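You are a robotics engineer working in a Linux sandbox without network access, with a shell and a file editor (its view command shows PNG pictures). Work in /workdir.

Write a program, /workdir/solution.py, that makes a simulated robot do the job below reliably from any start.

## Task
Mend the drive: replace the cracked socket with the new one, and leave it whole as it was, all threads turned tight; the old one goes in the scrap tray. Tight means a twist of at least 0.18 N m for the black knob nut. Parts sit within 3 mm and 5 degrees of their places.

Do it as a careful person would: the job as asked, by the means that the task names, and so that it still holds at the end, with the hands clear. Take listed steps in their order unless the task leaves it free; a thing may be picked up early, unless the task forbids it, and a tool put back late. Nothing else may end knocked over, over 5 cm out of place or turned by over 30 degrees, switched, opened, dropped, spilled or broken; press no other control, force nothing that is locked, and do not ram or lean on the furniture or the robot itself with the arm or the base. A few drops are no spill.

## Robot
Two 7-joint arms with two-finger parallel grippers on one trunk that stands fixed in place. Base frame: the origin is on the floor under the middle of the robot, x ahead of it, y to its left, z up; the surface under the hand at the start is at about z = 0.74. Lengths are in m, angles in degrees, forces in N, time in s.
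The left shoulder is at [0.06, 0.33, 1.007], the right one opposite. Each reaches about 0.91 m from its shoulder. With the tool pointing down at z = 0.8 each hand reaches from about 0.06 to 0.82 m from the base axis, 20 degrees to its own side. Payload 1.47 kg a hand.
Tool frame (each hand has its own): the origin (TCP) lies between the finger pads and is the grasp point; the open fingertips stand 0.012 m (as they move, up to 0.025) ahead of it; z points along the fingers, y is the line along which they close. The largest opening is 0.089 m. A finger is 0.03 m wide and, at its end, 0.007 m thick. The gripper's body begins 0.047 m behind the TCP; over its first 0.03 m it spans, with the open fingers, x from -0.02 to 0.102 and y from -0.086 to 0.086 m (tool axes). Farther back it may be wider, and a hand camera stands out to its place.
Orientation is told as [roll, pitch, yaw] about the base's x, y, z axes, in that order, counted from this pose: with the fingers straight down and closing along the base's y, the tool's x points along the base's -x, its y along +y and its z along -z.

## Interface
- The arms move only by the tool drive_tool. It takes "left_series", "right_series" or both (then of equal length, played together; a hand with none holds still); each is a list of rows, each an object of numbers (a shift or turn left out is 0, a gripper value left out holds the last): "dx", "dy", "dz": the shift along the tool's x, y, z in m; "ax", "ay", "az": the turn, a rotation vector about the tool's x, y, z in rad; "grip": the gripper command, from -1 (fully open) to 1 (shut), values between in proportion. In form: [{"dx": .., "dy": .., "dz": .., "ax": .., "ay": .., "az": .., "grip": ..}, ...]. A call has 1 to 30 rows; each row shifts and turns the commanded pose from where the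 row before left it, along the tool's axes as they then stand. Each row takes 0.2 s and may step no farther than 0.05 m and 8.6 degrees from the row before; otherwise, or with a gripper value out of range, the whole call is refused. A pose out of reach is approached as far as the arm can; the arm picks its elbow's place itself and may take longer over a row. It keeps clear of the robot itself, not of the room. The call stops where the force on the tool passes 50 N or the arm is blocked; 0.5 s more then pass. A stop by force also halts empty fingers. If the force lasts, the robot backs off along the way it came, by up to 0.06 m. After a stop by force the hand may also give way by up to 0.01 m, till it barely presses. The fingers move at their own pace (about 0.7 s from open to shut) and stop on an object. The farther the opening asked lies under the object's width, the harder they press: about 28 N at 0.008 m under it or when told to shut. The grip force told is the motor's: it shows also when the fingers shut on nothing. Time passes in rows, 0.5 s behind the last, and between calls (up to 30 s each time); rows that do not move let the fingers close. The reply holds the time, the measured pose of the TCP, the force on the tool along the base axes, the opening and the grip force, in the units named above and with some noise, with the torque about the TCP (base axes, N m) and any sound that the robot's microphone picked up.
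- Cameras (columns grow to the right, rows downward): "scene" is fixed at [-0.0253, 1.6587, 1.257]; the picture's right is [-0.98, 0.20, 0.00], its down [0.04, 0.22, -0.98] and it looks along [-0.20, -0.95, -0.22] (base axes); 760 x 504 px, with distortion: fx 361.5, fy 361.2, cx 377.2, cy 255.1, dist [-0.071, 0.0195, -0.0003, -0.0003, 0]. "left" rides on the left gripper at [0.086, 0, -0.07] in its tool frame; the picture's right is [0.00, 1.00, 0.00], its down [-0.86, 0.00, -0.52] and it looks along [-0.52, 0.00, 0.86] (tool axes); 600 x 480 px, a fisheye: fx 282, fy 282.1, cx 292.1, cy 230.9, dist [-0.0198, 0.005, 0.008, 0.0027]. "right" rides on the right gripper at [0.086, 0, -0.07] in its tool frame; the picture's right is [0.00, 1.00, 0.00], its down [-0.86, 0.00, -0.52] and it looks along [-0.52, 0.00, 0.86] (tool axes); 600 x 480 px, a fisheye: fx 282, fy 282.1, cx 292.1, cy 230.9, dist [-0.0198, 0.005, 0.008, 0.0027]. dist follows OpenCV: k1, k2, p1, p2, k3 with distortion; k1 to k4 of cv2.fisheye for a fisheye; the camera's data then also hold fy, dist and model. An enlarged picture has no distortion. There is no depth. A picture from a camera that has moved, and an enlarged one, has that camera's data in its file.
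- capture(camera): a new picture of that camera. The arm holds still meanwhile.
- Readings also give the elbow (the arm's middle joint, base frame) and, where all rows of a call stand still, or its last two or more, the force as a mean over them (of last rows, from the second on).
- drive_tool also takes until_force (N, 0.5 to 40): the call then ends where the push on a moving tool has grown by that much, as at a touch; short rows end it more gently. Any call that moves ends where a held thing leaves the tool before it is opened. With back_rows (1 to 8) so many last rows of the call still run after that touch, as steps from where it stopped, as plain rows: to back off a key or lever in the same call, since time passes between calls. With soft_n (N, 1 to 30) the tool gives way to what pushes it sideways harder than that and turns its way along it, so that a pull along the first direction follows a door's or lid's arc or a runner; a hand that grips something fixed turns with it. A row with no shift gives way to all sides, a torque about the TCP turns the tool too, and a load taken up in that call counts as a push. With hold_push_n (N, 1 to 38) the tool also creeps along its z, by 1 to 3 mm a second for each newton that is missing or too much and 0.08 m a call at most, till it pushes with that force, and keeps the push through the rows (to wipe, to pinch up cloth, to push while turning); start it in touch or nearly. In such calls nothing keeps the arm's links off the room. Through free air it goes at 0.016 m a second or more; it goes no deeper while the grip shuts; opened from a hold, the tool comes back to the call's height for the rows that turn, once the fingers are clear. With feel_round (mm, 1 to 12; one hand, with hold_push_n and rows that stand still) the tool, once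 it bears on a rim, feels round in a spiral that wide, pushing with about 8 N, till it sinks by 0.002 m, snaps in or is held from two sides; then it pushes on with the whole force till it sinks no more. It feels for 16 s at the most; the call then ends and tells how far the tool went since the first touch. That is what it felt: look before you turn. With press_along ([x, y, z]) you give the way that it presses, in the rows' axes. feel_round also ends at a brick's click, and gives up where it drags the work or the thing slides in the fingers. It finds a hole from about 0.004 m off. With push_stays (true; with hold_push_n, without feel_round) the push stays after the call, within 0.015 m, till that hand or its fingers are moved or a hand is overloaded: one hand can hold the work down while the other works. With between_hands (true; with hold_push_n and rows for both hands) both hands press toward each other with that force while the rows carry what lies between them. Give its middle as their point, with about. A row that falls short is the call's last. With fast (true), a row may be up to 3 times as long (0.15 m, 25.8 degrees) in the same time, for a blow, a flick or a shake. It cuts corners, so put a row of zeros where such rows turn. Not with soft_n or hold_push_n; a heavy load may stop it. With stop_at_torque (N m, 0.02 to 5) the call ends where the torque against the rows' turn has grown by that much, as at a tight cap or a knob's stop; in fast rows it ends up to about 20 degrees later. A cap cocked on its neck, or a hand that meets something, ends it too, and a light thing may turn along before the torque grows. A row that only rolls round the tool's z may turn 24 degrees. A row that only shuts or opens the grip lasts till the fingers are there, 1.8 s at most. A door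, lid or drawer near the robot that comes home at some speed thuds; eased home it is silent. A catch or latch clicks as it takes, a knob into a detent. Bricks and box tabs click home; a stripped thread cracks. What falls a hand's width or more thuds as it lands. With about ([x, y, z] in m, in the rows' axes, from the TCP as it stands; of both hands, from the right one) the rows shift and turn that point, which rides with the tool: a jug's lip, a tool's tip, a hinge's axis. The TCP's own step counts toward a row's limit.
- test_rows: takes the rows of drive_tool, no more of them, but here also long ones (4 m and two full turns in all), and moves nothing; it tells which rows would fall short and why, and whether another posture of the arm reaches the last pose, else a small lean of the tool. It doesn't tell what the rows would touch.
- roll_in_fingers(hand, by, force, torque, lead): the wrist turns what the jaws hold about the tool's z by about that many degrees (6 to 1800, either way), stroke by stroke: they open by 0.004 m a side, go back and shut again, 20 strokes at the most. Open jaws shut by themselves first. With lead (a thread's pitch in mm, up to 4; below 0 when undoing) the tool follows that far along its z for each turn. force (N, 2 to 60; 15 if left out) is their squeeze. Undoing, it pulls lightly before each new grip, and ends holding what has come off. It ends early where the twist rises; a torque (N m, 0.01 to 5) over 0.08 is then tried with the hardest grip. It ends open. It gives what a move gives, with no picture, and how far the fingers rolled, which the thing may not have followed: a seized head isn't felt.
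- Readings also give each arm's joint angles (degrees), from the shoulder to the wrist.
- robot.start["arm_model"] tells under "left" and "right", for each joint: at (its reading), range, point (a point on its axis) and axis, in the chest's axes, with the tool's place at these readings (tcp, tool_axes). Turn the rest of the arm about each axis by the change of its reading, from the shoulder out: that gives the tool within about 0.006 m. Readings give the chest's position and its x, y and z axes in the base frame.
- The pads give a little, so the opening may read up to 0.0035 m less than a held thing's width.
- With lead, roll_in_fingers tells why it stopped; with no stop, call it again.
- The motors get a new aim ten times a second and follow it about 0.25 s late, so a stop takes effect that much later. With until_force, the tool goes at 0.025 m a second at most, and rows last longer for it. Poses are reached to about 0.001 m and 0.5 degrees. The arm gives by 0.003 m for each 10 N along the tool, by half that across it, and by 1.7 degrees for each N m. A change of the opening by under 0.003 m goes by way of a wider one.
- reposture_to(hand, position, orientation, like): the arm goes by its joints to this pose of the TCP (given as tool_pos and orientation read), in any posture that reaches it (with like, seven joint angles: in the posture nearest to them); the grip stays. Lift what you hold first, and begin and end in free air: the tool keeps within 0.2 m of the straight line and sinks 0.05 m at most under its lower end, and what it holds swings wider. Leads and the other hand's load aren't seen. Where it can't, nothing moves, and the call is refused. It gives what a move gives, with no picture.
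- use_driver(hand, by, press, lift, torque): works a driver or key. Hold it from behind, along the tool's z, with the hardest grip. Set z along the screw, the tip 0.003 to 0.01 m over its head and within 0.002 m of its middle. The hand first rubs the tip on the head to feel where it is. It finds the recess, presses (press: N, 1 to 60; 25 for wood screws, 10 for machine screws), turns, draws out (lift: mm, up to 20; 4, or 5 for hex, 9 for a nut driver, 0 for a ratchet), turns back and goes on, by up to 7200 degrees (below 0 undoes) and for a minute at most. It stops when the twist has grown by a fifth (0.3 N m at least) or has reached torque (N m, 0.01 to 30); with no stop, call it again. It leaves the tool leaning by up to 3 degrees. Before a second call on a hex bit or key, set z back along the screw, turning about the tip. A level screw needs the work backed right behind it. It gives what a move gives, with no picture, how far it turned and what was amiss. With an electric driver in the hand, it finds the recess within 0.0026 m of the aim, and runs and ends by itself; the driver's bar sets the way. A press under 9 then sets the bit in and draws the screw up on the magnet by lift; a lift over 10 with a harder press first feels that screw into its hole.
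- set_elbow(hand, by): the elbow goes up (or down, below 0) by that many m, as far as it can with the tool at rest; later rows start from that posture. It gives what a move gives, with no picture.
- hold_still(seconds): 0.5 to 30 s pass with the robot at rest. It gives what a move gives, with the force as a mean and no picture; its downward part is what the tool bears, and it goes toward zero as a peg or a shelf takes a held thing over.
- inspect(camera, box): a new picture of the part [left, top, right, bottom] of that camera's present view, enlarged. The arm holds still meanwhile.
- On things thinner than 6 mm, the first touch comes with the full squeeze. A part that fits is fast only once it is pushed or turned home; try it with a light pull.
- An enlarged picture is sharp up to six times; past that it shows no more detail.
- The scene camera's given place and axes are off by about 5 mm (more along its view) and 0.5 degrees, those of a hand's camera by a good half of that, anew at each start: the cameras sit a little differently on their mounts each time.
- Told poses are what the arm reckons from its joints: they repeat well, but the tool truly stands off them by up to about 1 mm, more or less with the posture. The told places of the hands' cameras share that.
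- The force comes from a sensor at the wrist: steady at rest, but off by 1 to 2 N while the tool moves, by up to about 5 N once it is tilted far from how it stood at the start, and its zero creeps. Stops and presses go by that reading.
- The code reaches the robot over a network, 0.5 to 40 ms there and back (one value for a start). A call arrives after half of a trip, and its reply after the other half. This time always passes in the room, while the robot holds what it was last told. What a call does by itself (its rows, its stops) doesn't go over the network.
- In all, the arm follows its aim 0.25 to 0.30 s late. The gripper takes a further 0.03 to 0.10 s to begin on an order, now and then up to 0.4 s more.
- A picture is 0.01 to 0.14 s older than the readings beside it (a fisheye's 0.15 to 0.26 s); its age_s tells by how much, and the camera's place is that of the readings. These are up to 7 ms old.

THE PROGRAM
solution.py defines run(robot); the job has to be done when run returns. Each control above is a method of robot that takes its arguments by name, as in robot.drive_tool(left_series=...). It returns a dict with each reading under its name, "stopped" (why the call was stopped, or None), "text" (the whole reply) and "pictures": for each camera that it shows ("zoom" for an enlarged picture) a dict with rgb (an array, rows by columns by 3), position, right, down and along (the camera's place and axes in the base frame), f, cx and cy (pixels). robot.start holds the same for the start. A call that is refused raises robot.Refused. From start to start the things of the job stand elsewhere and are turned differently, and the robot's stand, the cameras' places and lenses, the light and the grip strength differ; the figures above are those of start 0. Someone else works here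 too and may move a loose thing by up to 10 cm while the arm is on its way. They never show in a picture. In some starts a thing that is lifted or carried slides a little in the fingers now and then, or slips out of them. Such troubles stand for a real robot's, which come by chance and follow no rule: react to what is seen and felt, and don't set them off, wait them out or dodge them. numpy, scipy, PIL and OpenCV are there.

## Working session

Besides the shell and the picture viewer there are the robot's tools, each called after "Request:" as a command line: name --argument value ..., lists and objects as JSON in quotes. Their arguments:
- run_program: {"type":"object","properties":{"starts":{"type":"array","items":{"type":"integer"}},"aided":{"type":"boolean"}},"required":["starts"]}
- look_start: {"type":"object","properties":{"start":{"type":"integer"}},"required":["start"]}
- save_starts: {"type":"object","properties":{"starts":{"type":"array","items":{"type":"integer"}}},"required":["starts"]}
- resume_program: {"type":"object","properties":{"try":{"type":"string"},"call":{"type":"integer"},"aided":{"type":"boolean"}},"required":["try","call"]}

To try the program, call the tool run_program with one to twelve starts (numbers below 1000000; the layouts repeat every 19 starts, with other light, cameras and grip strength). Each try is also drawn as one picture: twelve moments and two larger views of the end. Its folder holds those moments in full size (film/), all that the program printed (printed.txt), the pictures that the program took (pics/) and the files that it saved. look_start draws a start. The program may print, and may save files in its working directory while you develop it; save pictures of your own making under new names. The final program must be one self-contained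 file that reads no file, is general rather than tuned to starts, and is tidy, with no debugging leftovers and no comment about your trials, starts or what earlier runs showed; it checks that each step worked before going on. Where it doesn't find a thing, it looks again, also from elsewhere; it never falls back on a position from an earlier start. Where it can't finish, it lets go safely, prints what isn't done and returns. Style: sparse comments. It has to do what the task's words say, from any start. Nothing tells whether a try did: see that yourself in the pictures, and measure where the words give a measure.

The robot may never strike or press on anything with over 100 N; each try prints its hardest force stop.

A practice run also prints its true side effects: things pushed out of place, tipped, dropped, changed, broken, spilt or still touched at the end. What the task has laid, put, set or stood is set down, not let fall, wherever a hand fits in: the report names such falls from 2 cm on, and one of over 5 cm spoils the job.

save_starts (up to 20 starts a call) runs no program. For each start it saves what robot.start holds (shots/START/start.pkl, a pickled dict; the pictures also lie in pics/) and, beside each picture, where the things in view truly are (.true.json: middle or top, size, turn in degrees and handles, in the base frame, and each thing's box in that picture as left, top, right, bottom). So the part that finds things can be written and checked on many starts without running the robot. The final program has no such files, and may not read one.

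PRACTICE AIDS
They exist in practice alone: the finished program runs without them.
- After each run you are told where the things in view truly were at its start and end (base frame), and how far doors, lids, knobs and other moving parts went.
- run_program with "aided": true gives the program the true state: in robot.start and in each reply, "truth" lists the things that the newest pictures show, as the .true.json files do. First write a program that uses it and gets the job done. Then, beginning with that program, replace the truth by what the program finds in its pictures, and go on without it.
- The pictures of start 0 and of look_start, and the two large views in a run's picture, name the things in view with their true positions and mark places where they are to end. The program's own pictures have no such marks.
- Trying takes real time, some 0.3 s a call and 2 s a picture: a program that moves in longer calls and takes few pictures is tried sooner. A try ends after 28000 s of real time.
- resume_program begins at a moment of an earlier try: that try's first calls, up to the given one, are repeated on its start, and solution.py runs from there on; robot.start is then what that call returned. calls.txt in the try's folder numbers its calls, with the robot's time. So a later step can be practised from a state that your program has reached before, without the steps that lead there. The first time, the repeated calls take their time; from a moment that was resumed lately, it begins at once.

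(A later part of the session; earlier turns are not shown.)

View /tmp/m.png

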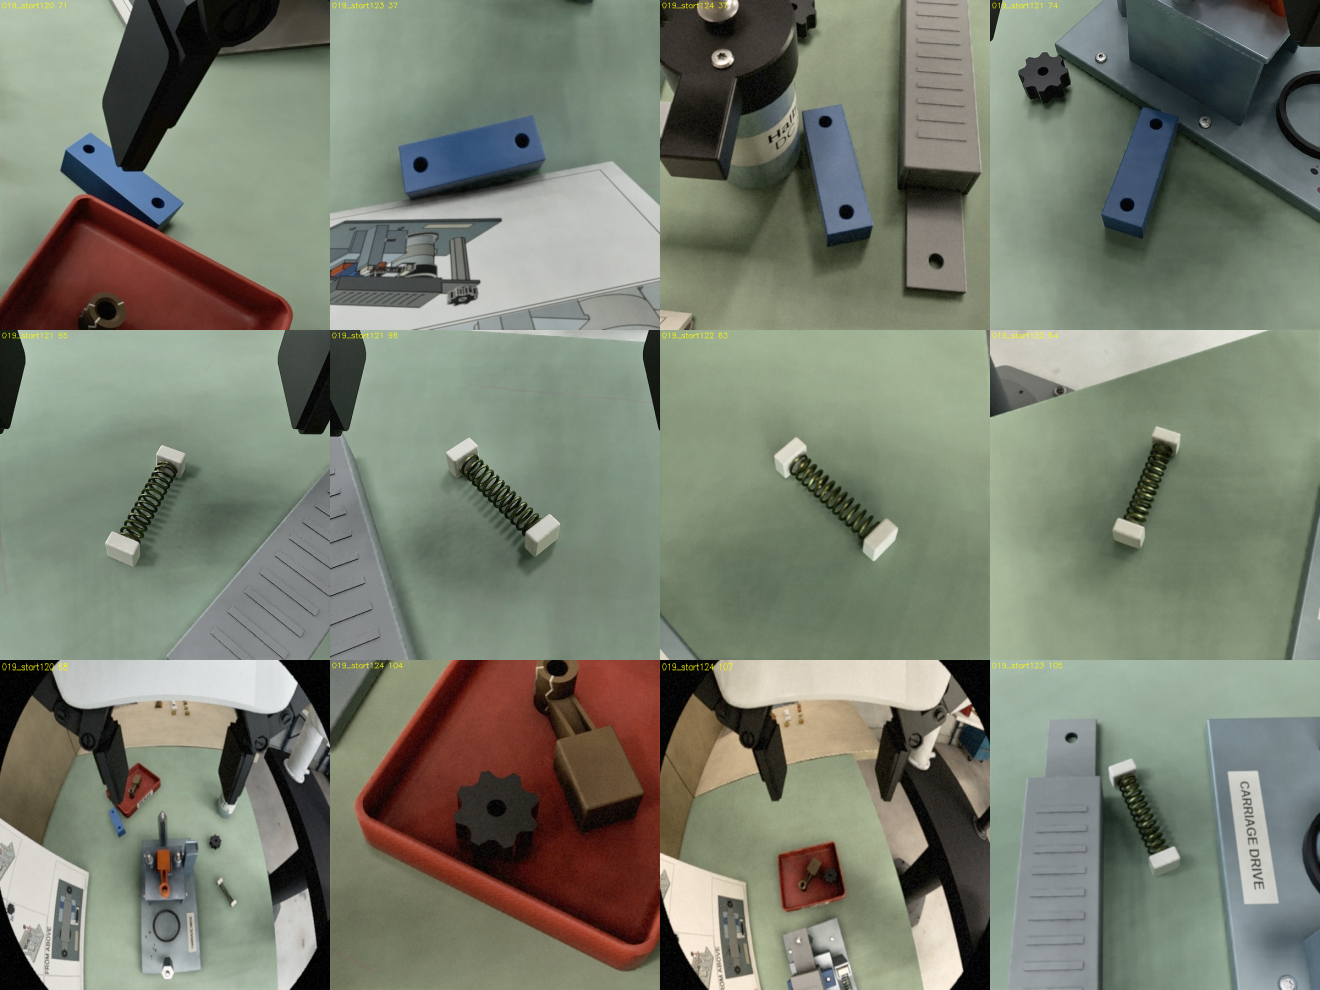

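```bash
cd /workdir && wc -l src/*.py && ls runs | tail -20 && cat src/a_head.py src/b_solid.py src/c_parts.py
```

```text
  108 src/a_head.py
  149 src/b_solid.py
   59 src/c_parts.py
  227 src/d_view.py
  246 src/e_find.py
  186 src/f_arm.py
  110 src/g_parts.py
  182 src/h_scene.py
  400 src/i_job.py
 1667 total
017_start24
017_start25
017_start26
017_start27
017_start28
017_start29
017_start31
017_start49
018_start100
018_start101
018_start102
018_start103
018_start104
018_start106
019_start120
019_start121
019_start122
019_start123
019_start124
019_start126
"""Mend the carriage drive: strip it, swap the cracked socket, and build it up again.

Poses are 4x4 matrices in metres. Shapes are given in millimetres, each part in its own frame.
"""
import time
from collections import namedtuple
from copy import copy
from functools import cached_property, lru_cache, partial
from itertools import islice, product

import cv2
import numpy as np
from scipy.spatial import ConvexHull
from scipy.spatial.transform import Rotation

MM = 0.001
X, Y, UP = np.eye(3)
DOWN = np.diag([-1.0, 1.0, -1.0])
BENCH = 0.74


class Trouble(Exception):
    """A step that did not work out."""


def unit(vectors):
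    return vectors / (np.linalg.norm(vectors, axis=-1, keepdims=True) + 1e-12)


def ramp(values, zero, one):
    return np.clip((values - zero) / (one - zero), 0, 1)


def turn(axis, degrees):
    return Rotation.from_rotvec(axis * np.radians(degrees)).as_matrix()


def angle_between(a, b):
    return np.degrees(np.arccos(np.clip(a @ b, -1, 1)))


def laying(down):
    """A rotation that makes this direction point straight down."""
    axis = np.cross(UP, down)
    return turn(unit(axis) if axis @ axis > 1e-12 else X, angle_between(down, -UP))


def pose(position=(0, 0, 0), rotation=np.eye(3)):
    T = np.eye(4)
    T[:3, :3], T[:3, 3] = rotation, position
    return T


def flat(x, y, z, yaw=0.0):
    return pose((x, y, z), turn(UP, yaw))


def inv(T):
    return pose(-T[:3, :3].T @ T[:3, 3], T[:3, :3].T)


def apply(T, points):
    return np.asarray(points) @ T[:3, :3].T + T[:3, 3]


def shifted(T, shift):
    return pose(T[:3, 3] + shift, T[:3, :3])


def raised(T, height):
    return shifted(T, UP * height)


def backed(T, distance):
    return shifted(T, -distance * T[:3, 2])


def nudged(T, twist):
    """T shifted and turned about its own origin, along the axes of its parent frame."""
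    return pose(T[:3, 3] + twist[:3], Rotation.from_rotvec(twist[3:]).as_matrix() @ T[:3, :3])


def twist_between(A, B):
    return np.r_[B[:3, 3] - A[:3, 3], Rotation.from_matrix(B[:3, :3] @ A[:3, :3].T).as_rotvec()]


def apart(A, B):
    """Distance in metres and angle in degrees between two poses."""
    twist = twist_between(A, B)
    return np.linalg.norm(twist[:3]), np.degrees(np.linalg.norm(twist[3:]))


def yaw_of(T):
    return np.degrees(np.arctan2(T[1, 0] - T[0, 1], T[0, 0] + T[1, 1]))


def tilt_of(T):
    return angle_between(T[:3, 2], UP)


def levelled(T):
    return flat(*T[:3, 3], yaw_of(T))


def spread(shift_mm, turn_degrees):
    return np.r_[np.broadcast_to(shift_mm, 3) * MM, np.radians(np.broadcast_to(turn_degrees, 3))]


# ---------------------------------------------------------------- shapes

class Solid:
    """A convex piece spanned by two rings of corners."""

    def __init__(self, low, high, smooth=False, drawn=True):
        low, high = np.asarray(low, float) * MM, np.asarray(high, float) * MM
        self.low, self.high, self.smooth, self.drawn = low, high, smooth, drawn
        self.corners = np.vstack([low, high])
        self.centre = self.corners.mean(0)
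        self.radius = np.linalg.norm(self.corners - self.centre, axis=1).max()
        sides = np.cross(np.roll(high, -1, 0) - low, high - np.roll(low, -1, 0))
        caps = [np.cross(ring - ring.mean(0), np.roll(ring, -1, 0) - ring.mean(0)).sum(0) for ring in (low, high)]
        normals = unit(np.vstack([sides, caps]))
        anchors = np.vstack([low, low[:1], high[:1]])
        self.normals = normals * np.sign(((anchors - self.centre) * normals).sum(1))[:, None]
        self.offsets = (anchors * self.normals).sum(1)

    def moved(self, T):
        return Solid(apply(T, self.low) / MM, apply(T, self.high) / MM, self.smooth, self.drawn)

    def edges(self):
        """Each edge as (start, end, normal on one side, normal on the other, whether it is a crease)."""
        n = len(self.low)
        for i in range(n):
            j = (i + 1) % n
            yield self.low[i], self.low[j], self.normals[i], self.normals[n], True
            yield self.high[i], self.high[j], self.normals[i], self.normals[n + 1], True
            yield self.low[j], self.high[j], self.normals[i], self.normals[j], not self.smooth

    def skin(self):
        """Points along the edges, under a centimetre apart."""
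        return np.vstack([np.linspace(a, b, 1 + int(np.linalg.norm(b - a) / 0.008), endpoint=False)
                          for a, b, *_ in self.edges()] + [self.corners])

    def distance(self, points):
        return (points @ self.normals.T - self.offsets).max(-1)

    def entry(self, eye, points):
        """Where the rays from the eye enter this solid: 1 is at the points themselves, inf is a miss."""
        rays, towards = points - eye, self.centre - eye
        near = np.flatnonzero((rays @ towards) ** 2 > (rays ** 2).sum(1) * (towards @ towards - self.radius ** 2))
        rate = rays[near] @ self.normals.T
        reach = (self.offsets - 0.15 * MM - self.normals @ eye) / np.where(np.abs(rate) < 1e-12, 1e-12, rate)
        enter, leave = np.where(rate <= -1e-12, reach, 0).max(1), np.where(rate > -1e-12, reach, np.inf).min(1)
        result = np.full(len(points), np.inf)
        result[near] = np.where(enter < leave, enter, np.inf)
        return result


def level(outline, z):
    return np.c_[outline, np.full(len(outline), float(z))]


def rectangle(x0, x1, y0, y1):
    return np.array([(x0, y0), (x1, y0), (x1, y1), (x0, y1)], float)


def circle(x, y, radius, sides=32, phase=0.0):
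    angles = np.radians(phase) + np.arange(sides) * 2 * np.pi / sides
    return np.c_[x + radius * np.cos(angles), y + radius * np.sin(angles)]


def prism(outline, z0, z1, **kind):
    return Solid(level(outline, z0), level(outline, z1), **kind)


def box(x0, x1, y0, y1, z0, z1, **kind):
    return prism(rectangle(x0, x1, y0, y1), z0, z1, **kind)


def rod(x, y, radius, z0, z1):
    return prism(circle(x, y, radius, 32 if radius > 6 else 16), z0, z1, smooth=True)


class Shape:
    """Solids, plus outlines marked on their top faces, with sample points along all that shows as an edge."""

    def __init__(self, solids, marks=(), spacing=2.0):
        self.solids, self.marks, self.spacing = solids, marks, spacing
        self.corners = np.vstack([solid.corners for solid in solids])
        self.middle = (self.corners.min(0) + self.corners.max(0)) / 2
        self.radius = np.linalg.norm(self.corners - self.middle, axis=1).max()
        edges = [edge for solid in solids if solid.drawn for edge in solid.edges()]
        edges += [(a * MM, b * MM, UP, UP, True) for ring in marks for a, b in zip(ring, np.roll(ring, -1, 0))]
        if not edges:
            return
        starts, ends, first, second, crease = map(np.array, zip(*edges))
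        counts = np.maximum(1, np.round(np.linalg.norm(ends - starts, axis=1) / (spacing * MM))).astype(int)
        which = np.repeat(np.arange(len(edges)), counts)
        along = np.concatenate([(np.arange(count) + 0.5) / count for count in counts])
        points = starts[which] + (ends - starts)[which] * along[:, None]
        first, second = first[which], second[which]
        keep = (first == second).all(1) | ((self.distance(points + 0.3 * MM * (first - 0.3 * second)) > 0)
                                           & (self.distance(points + 0.3 * MM * (second - 0.3 * first)) > 0))
        self.points, self.first, self.second = points[keep], first[keep], second[keep]
        self.tangents, self.crease = unit(ends - starts)[which][keep], crease[which][keep]

    @cached_property
    def skin(self):
        points = np.vstack([solid.skin() for solid in self.solids])
        return points[np.unique(np.round(points / 0.003), axis=0, return_index=True)[1]]

    @cached_property
    def filling(self):
        """Points scattered through the inside."""
        points = np.random.default_rng(0).uniform(self.corners.min(0), self.corners.max(0), (2000, 3))
        return points[np.any([solid.distance(points) < 0 for solid in self.solids if solid.drawn], axis=0)][:50]

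    @cached_property
    def footings(self):
        """The directions that can point down while the shape lies still on a level surface, steadiest first."""
        centre = np.average([solid.centre for solid in self.solids], 0, [ConvexHull(solid.corners).volume for solid in self.solids])
        normals, offsets = np.split(ConvexHull(self.corners).equations, [3], 1)
        heights = -offsets[:, 0] - normals @ centre
        stable = ((centre + normals * heights[:, None]) @ normals.T + offsets.T).max(1) < 0.1 * MM
        return normals[stable][np.argsort(heights[stable])]

    def distance(self, points):
        return np.min([solid.distance(points) for solid in self.solids], axis=0)

    def facing(self, eye):
        """Indices of the samples that show as edges from the eye, if nothing is in the way."""
        first = ((eye - self.points) * self.first).sum(1) > 0
        second = ((eye - self.points) * self.second).sum(1) > 0
        return np.flatnonzero(np.where(self.crease, first | second, first != second))

    def resting(self, rotation):
        """The pose in which the shape, so turned, stands on z = 0."""
        return pose(-UP * (self.corners @ rotation.T)[:, 2].min(), rotation)


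def joined(placed):
    """One shape made of several (shape, pose) pairs."""
    solids = [solid.moved(T) for shape, T in placed for solid in shape.solids]
    marks = [apply(T, ring * MM) / MM for shape, T in placed for ring in shape.marks]
    return Shape(solids, marks, 2.5)


def gap(first, first_pose, second, second_pose):
    """Roughly how far apart two shapes are; below zero they overlap."""
    relative = inv(first_pose) @ second_pose
    apart_by = np.linalg.norm(apply(relative, second.middle) - first.middle) - first.radius - second.radius
    if apart_by > 0.02:
        return apart_by
    return min(first.distance(apply(relative, second.skin)).min(),
               second.distance(apply(inv(relative), first.skin)).min())


def frame_shape():
    solids = [box(-126.9, 126.9, -68, 54, 0, 12), box(-6.9, 77.9, -35.7, 35.7, 72.4, 75.8),
              box(43.1, 61.9, -58.1, -38.1, 12, 117), box(44, 62.5, -58.5, -37.5, 117.1, 122, drawn=False),
              box(29.5, 66.5, -14.5, 14.5, 75.8, 81, drawn=False), box(-94, -21, -62, -42.5, 11, 12.1, drawn=False)]
    marks = [level(rectangle(-92.5, -22.3, -60.2, -44.1), 12), level(circle(-42.2, 0, 29), 20)]
    for side in (1, -1):
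        solids += [box(-5, 77.8, side * 32.1, side * 35.7, 12, 72.4),
                   rod(48, side * 25, 6.5, 75.8, 96), rod(48, side * 25, 3, 96, 112.7),
                   prism(circle(side * 105, 0, 9, 6, 90), 12, 117.9), rod(side * 105, 0, 2.95, 117.9, 129.9)]
        marks += [level(circle(x, side * 46.1, 4.4, 12), 12.8) for x in (12.9, 93)]
    return Shape(solids, marks, 2.5)


def socket_shape():
    solids = [box(3.6, 33.4, -10.8, 10.8, 0, 19.5), rod(-25.5, 0, 8, 0, 23.55), box(-20, 3.6, -4.8, 4.8, 0, 11)]
    return Shape(solids, [level(circle(-25.5, 0, 5.7, 24), 23.55)], 1.5)


def keeper_shape():
    return Shape([box(-10.95, 10.95, -33.95, 33.95, 0, 20)], [level(circle(0, y, 3.65, 16), 20) for y in (25, -25)], 1.5)


def motor_shape():
    solids = [rod(0, 0, 24, 0, 79), rod(0, 0, 26.1, 79, 105.05), box(20, 55.6, -9.8, 9.8, 88.5, 104.8),
              box(36.05, 54, -56.9, -9.8, 103, 104.75), box(36.1, 38, -56.85, -39.1, 104.75, 116.75),
              rod(0, 0, 7.25, 112, 113), rod(0, 0, 5.6, 113, 126.25), rod(0, 0, 7.25, 126.25, 127.25),
              rod(46, 0, 3.5, 73, 88.5), box(-30, -23, -6, 6, 30, 42, drawn=False)]
    return Shape(solids, [level(circle(x, y, 4.15, 12), 106.5) for x, y in ((18, 4), (-15, -9), (-18, 7))])


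def spring_shape():
    coil = circle(0, 6.8, 5.75, 12)
    solids = [box(side * 23.55, side * 30.45, -6.8, 6.8, 0, 13.65) for side in (1, -1)]
    solids.append(Solid(np.c_[np.full(12, -23.55), coil], np.c_[np.full(12, 23.55), coil], drawn=False))
    return Shape(solids, spacing=1.0)


def guard_shape():
    solids = [box(-67.9, 67.9, -18.3, 18.3, 0, 28.6)]
    solids += [box(side * 67.9, side * 118, -13.85, 13.85, 1, 5.8) for side in (1, -1)]
    return Shape(solids, [level(circle(x, 0, 3.65, 16), 5.8) for x in (105, -105)], 2.5)


def nut_shape():
    lobe = np.array([(11.5, -3.5), (14.95, -1.5), (14.95, 1.5), (11.5, 3.5)])
    solids = [prism(np.vstack([lobe, -lobe]) @ turn(UP, angle)[:2, :2], 7, 20) for angle in (0, 45, 90, 135)]
    solids += [prism(circle(0, 0, 12, 16), 7, 20, drawn=False), rod(0, 0, 7, 0, 7)]
    return Shape(solids, [level(circle(0, 0, 3.35, 16), 20)], 1.2)


def tray_shape():
    low, high = rectangle(-66, 66, -51, 51), rectangle(-70, 70, -55, 55)
    solids = [prism(low, 0, 4)]
    for side in ([0, 1], [1, 2], [2, 3], [3, 0]):
        rings = [np.vstack([ring[side], (ring - 2.5 * np.sign(ring))[side[::-1]]]) for ring in (low, high)]
        solids.append(Solid(level(rings[0], 0), level(rings[1], 25)))
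    return Shape(solids, spacing=4)
```

```bash
cd /workdir && cat src/f_arm.py src/g_parts.py
```

```text
# ---------------------------------------------------------------- arms

ARM_LENGTH, WRIST_BACK, WRIST_ASIDE = 0.649, 0.247, 0.076
FULL_OPENING = 0.089
TRAVEL_HEIGHT = BENCH + 0.24
STILL = {}


def row(twist):
    """The row that moves the tool by a twist, told in its own frame."""
    return {key: float(value) for key, value in zip(("dx", "dy", "dz", "ax", "ay", "az"), np.round(twist, 7)) if value}


def grip_row(opening):
    return {"grip": float(np.clip(1 - 2 * opening / FULL_OPENING, -1, 1))}


def rows_through(start, waypoints, pace):
    rows = []
    for end in waypoints:
        distance, angle = apart(start, end)
        count = max(1, int(np.ceil(max(distance / pace, angle / min(8.4, 600 * pace)))))
        poses = [nudged(start, twist_between(start, end) * k / count) for k in range(count + 1)]
        rows += [row(twist_between(np.eye(4), inv(a) @ b)) for a, b in zip(poses, poses[1:])]
        start = end
    return rows


def lean_of(tool):
    return angle_between(tool[:3, 2], -UP)


class Arm:
    def __init__(self, robot, side, readings):
        self.robot, self.side, self.readings = robot, side, readings
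        self.sign = 1 if side == "left" else -1
        chest = pose(readings["chest position"], np.array(readings["chest axes"]).T)
        self.shoulder = apply(chest, robot.start["arm_model"][side]["point"][1])
        self.mount, self.calibrated = np.zeros(6), False
        self.load = self.hold = None
        self.wide = View(robot.start["pictures"][side], self.pose, self.width, self.mount)

    def read(self, name):
        return np.array(self.readings[f"{self.side}_{name}"], float)

    @property
    def pose(self):
        return pose(self.read("tool_pos"), Rotation.from_euler("xyz", self.read("orientation"), degrees=True).as_matrix() @ DOWN)

    @property
    def width(self):
        return float(self.read("grip_width"))

    def take(self, part, hold):
        self.load, self.hold = part, hold
        part.held, part.T = True, inv(self.pose) @ part.T

    def leave(self, lost=False):
        part, self.load = self.load, None
        part.held, part.lost, part.T = False, lost, self.pose @ part.T

    # Reach

    def slack(self, T):
        """How much farther the arm could stretch with the tool at T."""
        inward = self.shoulder - (T[:3, 3] - WRIST_BACK * T[:3, 2])
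        aside = unit(inward - (inward @ T[:3, 2]) * T[:3, 2])
        return ARM_LENGTH - np.linalg.norm(inward - WRIST_ASIDE * aside)

    def bearing(self, T):
        x, y, _ = T[:3, 3] - WRIST_BACK * T[:3, 2] - self.shoulder
        return np.degrees(np.arctan2(y, x))

    def roll(self, T):
        """The last joint's turn from the middle of its range, anticlockwise from above."""
        return (yaw_of(T[:3, :3] @ DOWN) - self.bearing(T)) % 360 - 180

    def strain(self, T, reserve=True):
        """How awkward a pose is; infinite if it is out of reach. A hand that leans far has to point outward."""
        slack, roll = self.slack(T), abs(self.roll(T))
        sideways = angle_between(unit(T[:3, 2] * [1, 1, 0]), turn(UP, self.bearing(T)) @ X)
        if not 0.005 + 0.007 * reserve <= slack <= 0.42 or roll > 166 - 14 * reserve or lean_of(T) > (82 if sideways < 30 else 46):
            return np.inf
        return roll / 2 + 1500 * max(0, 0.03 - slack)

    def within_reach(self, T):
        inward = unit((self.shoulder - T[:3, 3]) * [1, 1, 0])
        for _ in range(200):
            if self.slack(T) >= 0.01:
                break
            T = shifted(T, 0.002 * inward)
        return T

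    def way_up(self, T, height):
        """Poses from T up to a height, drawn in toward the shoulder where the reach ends."""
        rise = max(0.0, height - T[2, 3])
        return [self.within_reach(raised(T, z)) for z in np.linspace(0, rise, 2 + int(rise / 0.044))[1:]]

    def upright(self, position, roll):
        T = pose(position, DOWN)
        return pose(position, turn(UP, roll + 180 + self.bearing(T)) @ DOWN)

    def crossing(self, target):
        """Poses on the straight way to the target, turning the way round that the last joint allows."""
        start = self.pose
        swing = self.roll(target) + self.bearing(target) - self.roll(start) - self.bearing(start)
        tipping = Rotation.from_matrix(turn(UP, -swing) @ target[:3, :3] @ start[:3, :3].T).as_rotvec()
        shift = target[:3, 3] - start[:3, 3]
        count = 2 + int(max(np.linalg.norm(shift) / 0.03, (abs(swing) + np.degrees(np.linalg.norm(tipping))) / 8))
        return [pose(start[:3, 3] + s * shift, turn(UP, s * swing) @ Rotation.from_rotvec(s * tipping).as_matrix() @ start[:3, :3])
                for s in np.linspace(0, 1, count)]

    # Moving

    def drive(self, rows, **options):
        """Play the rows. Tells whether they ran to their end, without a stop by force or torque."""
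        for first in range(0, len(rows), 30):
            self.readings.update(self.robot.drive_tool(**{f"{self.side}_series": rows[first:first + 30]}, **options))
            text, stopped = self.readings["text"], self.readings["stopped"]
            if self.load and ("left the tool" in text or self.width < 0.004):
                self.leave(lost=True)
                raise Trouble("it slipped out of the fingers")
            if "out of reach" in text:
                raise Trouble(f"the {self.side} hand fell short of its aim")
            if stopped and not ("until_force" in options or "stop_at_torque" in options or "feel_round" in options) or "left the tool" in text:
                raise Trouble(f"the {self.side} hand was {stopped}")
            if stopped:
                return False
        return True

    def move(self, *waypoints, pace=0.045):
        self.drive(rows_through(self.pose, waypoints, pace) + [STILL])

    def feel(self, *waypoints, force=5.0, pace=0.005):
        """Move slowly and stop at a touch. Tells whether the way was free."""
        return self.drive(rows_through(self.pose, waypoints, pace) + [STILL], until_force=force)

    def settle(self, T):
        distance, angle = apart(self.pose, T)
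        if distance > 0.9 * MM or angle > 0.8:
            self.move(T, pace=0.005)

    def grip(self, opening):
        self.drive([grip_row(opening)])

    def travel(self, target):
        """Take the empty hand to the target, over the top of everything on the bench."""
        distance, angle = apart(self.pose, target)
        if distance < 0.03 and angle < 25 and abs(self.roll(self.pose) - self.roll(target)) < 30:
            return self.move(target, pace=0.02)
        if self.pose[2, 3] < TRAVEL_HEIGHT - 0.01:
            self.move(*self.way_up(self.pose, TRAVEL_HEIGHT))
        down = [target] + self.way_up(target, TRAVEL_HEIGHT)
        self.reposture(down[-1])
        self.move(*down[::-1])

    def reposture(self, T):
        """Go to T by the joints, with the elbow up in the plane of the arm."""
        like = [-self.sign * self.bearing(T), 15, 0, 115, 0, 75, self.sign * self.roll(T)]
        angles = Rotation.from_matrix(T[:3, :3] @ DOWN).as_euler("xyz", degrees=True)
        self.readings.update(self.robot.reposture_to(hand=self.side, position=T[:3, 3].tolist(),
                                                     orientation=angles.tolist(), like=[float(a) for a in like]))
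        if apart(self.pose, T)[0] > 0.02:
            raise Trouble(f"the {self.side} hand did not get to its aim")

    def rest(self):
        place = self.upright(self.shoulder + [0.22, self.sign * 0.16, 0.09], 0)
        if apart(self.pose, place)[0] > 0.03:
            self.travel(place)

    def look(self, points=None):
        """A new picture: the whole view, or an enlarged one of these points."""
        time.sleep(0.25)
        if points is None:
            picture = self.robot.capture(camera=self.side)["pictures"][self.side]
        else:
            pixels = self.wide.project(apply(self.wide.tool @ inv(self.pose), points))
            size = np.array(self.wide.rgb.shape[1::-1])
            low, high = np.clip(pixels.min(0), 0, size), np.clip(pixels.max(0), 0, size)
            half = np.clip((high - low).max() / 2 + 15, 60, 190)
            centre = np.clip((low + high) / 2, half, size - half)
            corners = [int(value) for value in (*(centre - half), *(centre + half))]
            picture = self.robot.inspect(camera=self.side, box=corners)["pictures"]["zoom"]
        return View(picture, self.pose, self.width, self.mount)


# ---------------------------------------------------------------- parts and the bench

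# A place to grip a part, in millimetres in its frame; the fingers close along the axis.
Grip = namedtuple("Grip", "point axis width opening cost", defaults=[0])
# The tool's pose in the part's frame.
Hold = namedtuple("Hold", "tool width opening cost")
LEANS = (0, 5, -5, 9, -9, 13, -13, 19, -19, 30, -30)


class Part(Body):
    """A part of the drive. Its seat is given in the frame's axes; the last `guided` millimetres lead into it."""

    def __init__(self, name, shape, seat, guided, grips, tints, fold=1, threaded=False):
        super().__init__(name, shape, np.eye(4), tints, fold)
        self.seat, self.guided, self.threaded = pose(np.array(seat) * MM), guided * MM, threaded
        self.grips, self.fixed, self.offset = grips, True, np.eye(4)

    def holds(self):
        """The ways to take the part from above, as it lies."""
        lowest = self.corners()[:, 2].min()
        for grip, side, lean in product(self.grips, (1, -1), LEANS):
            y = side * self.T[:3, :3] @ grip.axis
            if abs(y[2]) < 0.72:
                z = unit(y * y[2] - UP)
                R = np.c_[np.cross(y, z), y, z] @ turn(Y, lean)
                tip = apply(self.T, np.array(grip.point) * MM) + z * 4.5 * MM
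                tip[2] = max(tip[2], lowest + 0.002 + 0.0155 * abs(R[2, 0]))
                tool = backed(pose(tip, R), tip_reach(grip.width * MM))
                yield Hold(inv(self.T) @ tool, grip.width * MM, grip.opening * MM, grip.cost + 8 * lean_of(tool))

    def attitude(self, tool, opening):
        """How to put the part down with the tool so placed on it, as (cost, pose over the ground).

        It goes upright if the hand can lean far enough; else it is tipped to fall upright, or on a side.
        """
        approach, hand = tool[:3, 2], apply(tool, hand_shape(round(opening / MM), True).corners)
        sides = [side * grip.axis for grip in self.grips if grip.axis[2] == 0 and grip.width < 55 for side in (1, -1)]
        options = []
        for (rank, goal), most in product([(0, -UP)] + [(1, side) for side in sides], (78, 64, 52, 30, 0)):
            lean = min(most, angle_between(approach, goal))
            down = turn(unit(np.cross(approach, goal)), lean) @ approach
            T, left = self.shape.resting(laying(down)), angle_between(down, goal)
            fall = max(0.0, 0.0015 - apply(T, hand)[:, 2].min())
            if fall < 0.019 and (lean < 35 or tool[:3, 0] @ down < 0.35):
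                options.append((300 * rank + 500 * (left > 30) + 6 * min(left, 40) + 1e4 * fall + lean / 10, raised(T, fall)))
        return min(options, key=lambda option: option[0], default=(2000, self.shape.resting(laying(approach))))


def drive_parts():
    """The parts in the order in which they come off, and last the new socket."""
    nut = [Grip((0, 0, 14), turn(UP, angle) @ X, 29, 38) for angle in (22.5, 67.5, 112.5, 157.5)]
    nut.append(Grip((0, 0, 10), UP, 20, 34, 60))
    guard = [Grip((x, 0, 14.5), axis, width, width + 17, 2 * abs(x)) for x in (0, 45, -45) for axis, width in ((Y, 36.6), (UP, 28.6))]
    spring = [Grip((0, 0, 6.8), Y, 11.5, 28), Grip((0, 0, 6.8), UP, 11.5, 28), Grip((0, 0, 6.8), X, 61, 73, 100)]
    motor = [Grip((0, 0, 91.5), Y, 52.5, 70)] + [Grip((0, 0, 60), turn(UP, angle) @ X, 48, 66, 60) for angle in range(0, 180, 20)]
    keeper = [Grip((0, y, 10.3), axis, width, width + 18, 8 * abs(y)) for y in (0, 24, -24) for axis, width in ((X, 22), (UP, 20))]
    keeper.append(Grip((0, 0, 10), Y, 68, 80, 100))
    socket = [Grip((0, 0, 12), X, 67, 77), Grip((18.5, 0, 10.5), Y, 21.6, 42, 60), Grip((18.5, 0, 9.8), UP, 19.5, 40, 60),
              Grip((-25.5, 0, 12), Y, 16, 30, 250)]
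    return [Part("first knob nut", nut_shape(), (-105, 0, 123.7), 6.5, nut, "black grey", 8, threaded=True),
            Part("second knob nut", nut_shape(), (105, 0, 123.7), 6.5, nut, "black grey", 8, threaded=True),
            Part("guard", guard_shape(), (0, 0, 117.9), 12, guard, "grey", 2),
            Part("spring pack", spring_shape(), (27.5, -48.05, 117.6), 12, spring, "cream", 2),
            Part("motor", motor_shape(), (-42.2, 0, 12.4), 15, motor, "black grey"),
            Part("keeper", keeper_shape(), (47.85, 0, 96.8), 16, keeper, "blue", 2),
            Part("cracked socket", socket_shape(), (29.3, 0, 76.4), 6, socket, "brown"),
            Part("new socket", socket_shape(), (29.3, 0, 76.4), 6, socket, "orange")]


class BenchMap:
    """Where the bench is bare, and how tall the unknown things on it may be."""
    CELL = 0.005
    XS, YS = np.arange(0.1, 1.05, CELL), np.arange(-0.8, 0.9, CELL)

    def __init__(self, views, known):
        layers = np.array([layer([view], "other", self.XS, self.YS, BENCH, known) for view in views])
        covered = np.nansum(layers, axis=0) / np.where(np.isnan(layers).all(0), np.nan, np.isfinite(layers).sum(0))
        _, patches, sizes, _ = cv2.connectedComponentsWithStats((covered < 0.4).astype(np.uint8))
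        areas = sizes[1:, cv2.CC_STAT_AREA]
        self.bare = np.isin(patches, 1 + np.flatnonzero(areas > 0.2 * areas.max()))
        on_bench = np.cumsum(self.bare, axis=0) > 0
        self.unknown, self.edge = ~self.bare & ~np.isnan(covered) & on_bench, self.inside(on_bench)
        self.heights = np.clip(2.5 * (self.inside(self.unknown) - 0.012), 0, 0.27)

    def inside(self, mask):
        return cv2.distanceTransform(mask.astype(np.uint8), cv2.DIST_L2, 5) * self.CELL

    def cells(self, points):
        index = np.round((points[..., :2] - [self.XS[0], self.YS[0]]) / self.CELL).astype(int)
        return np.clip(index[..., 0], 0, len(self.XS) - 1), np.clip(index[..., 1], 0, len(self.YS) - 1)

    def under(self, points):
        outline = cv2.convexHull(np.c_[self.cells(points)[::-1]])
        return cv2.fillConvexPoly(np.zeros(self.bare.shape, np.uint8), outline, 1) > 0

    def headroom(self, points):
        return (points[:, 2] - BENCH - self.heights[self.cells(points)]).min()

    def room(self, margins):
        """For each cell, the distance to the nearest thing, with an extra margin round each of these bodies."""
        return np.min([self.inside(self.bare)] + [self.inside(~self.under(body.corners())) - margin for body, margin in margins], 0)

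    def skyline(self, bodies):
        """For each cell, the height at which a thing passes safely over it."""
        tops = np.where(self.unknown, 0.05, 0.012)
        for corners in (apply(body.T, solid.corners) for body in bodies for solid in body.shape.solids):
            tops = np.maximum(tops, self.under(corners) * (corners[:, 2].max() - BENCH))
        return BENCH + np.maximum(self.heights, 0.018 + cv2.dilate(tops, cv2.getStructuringElement(cv2.MORPH_ELLIPSE, (9, 9))))
```

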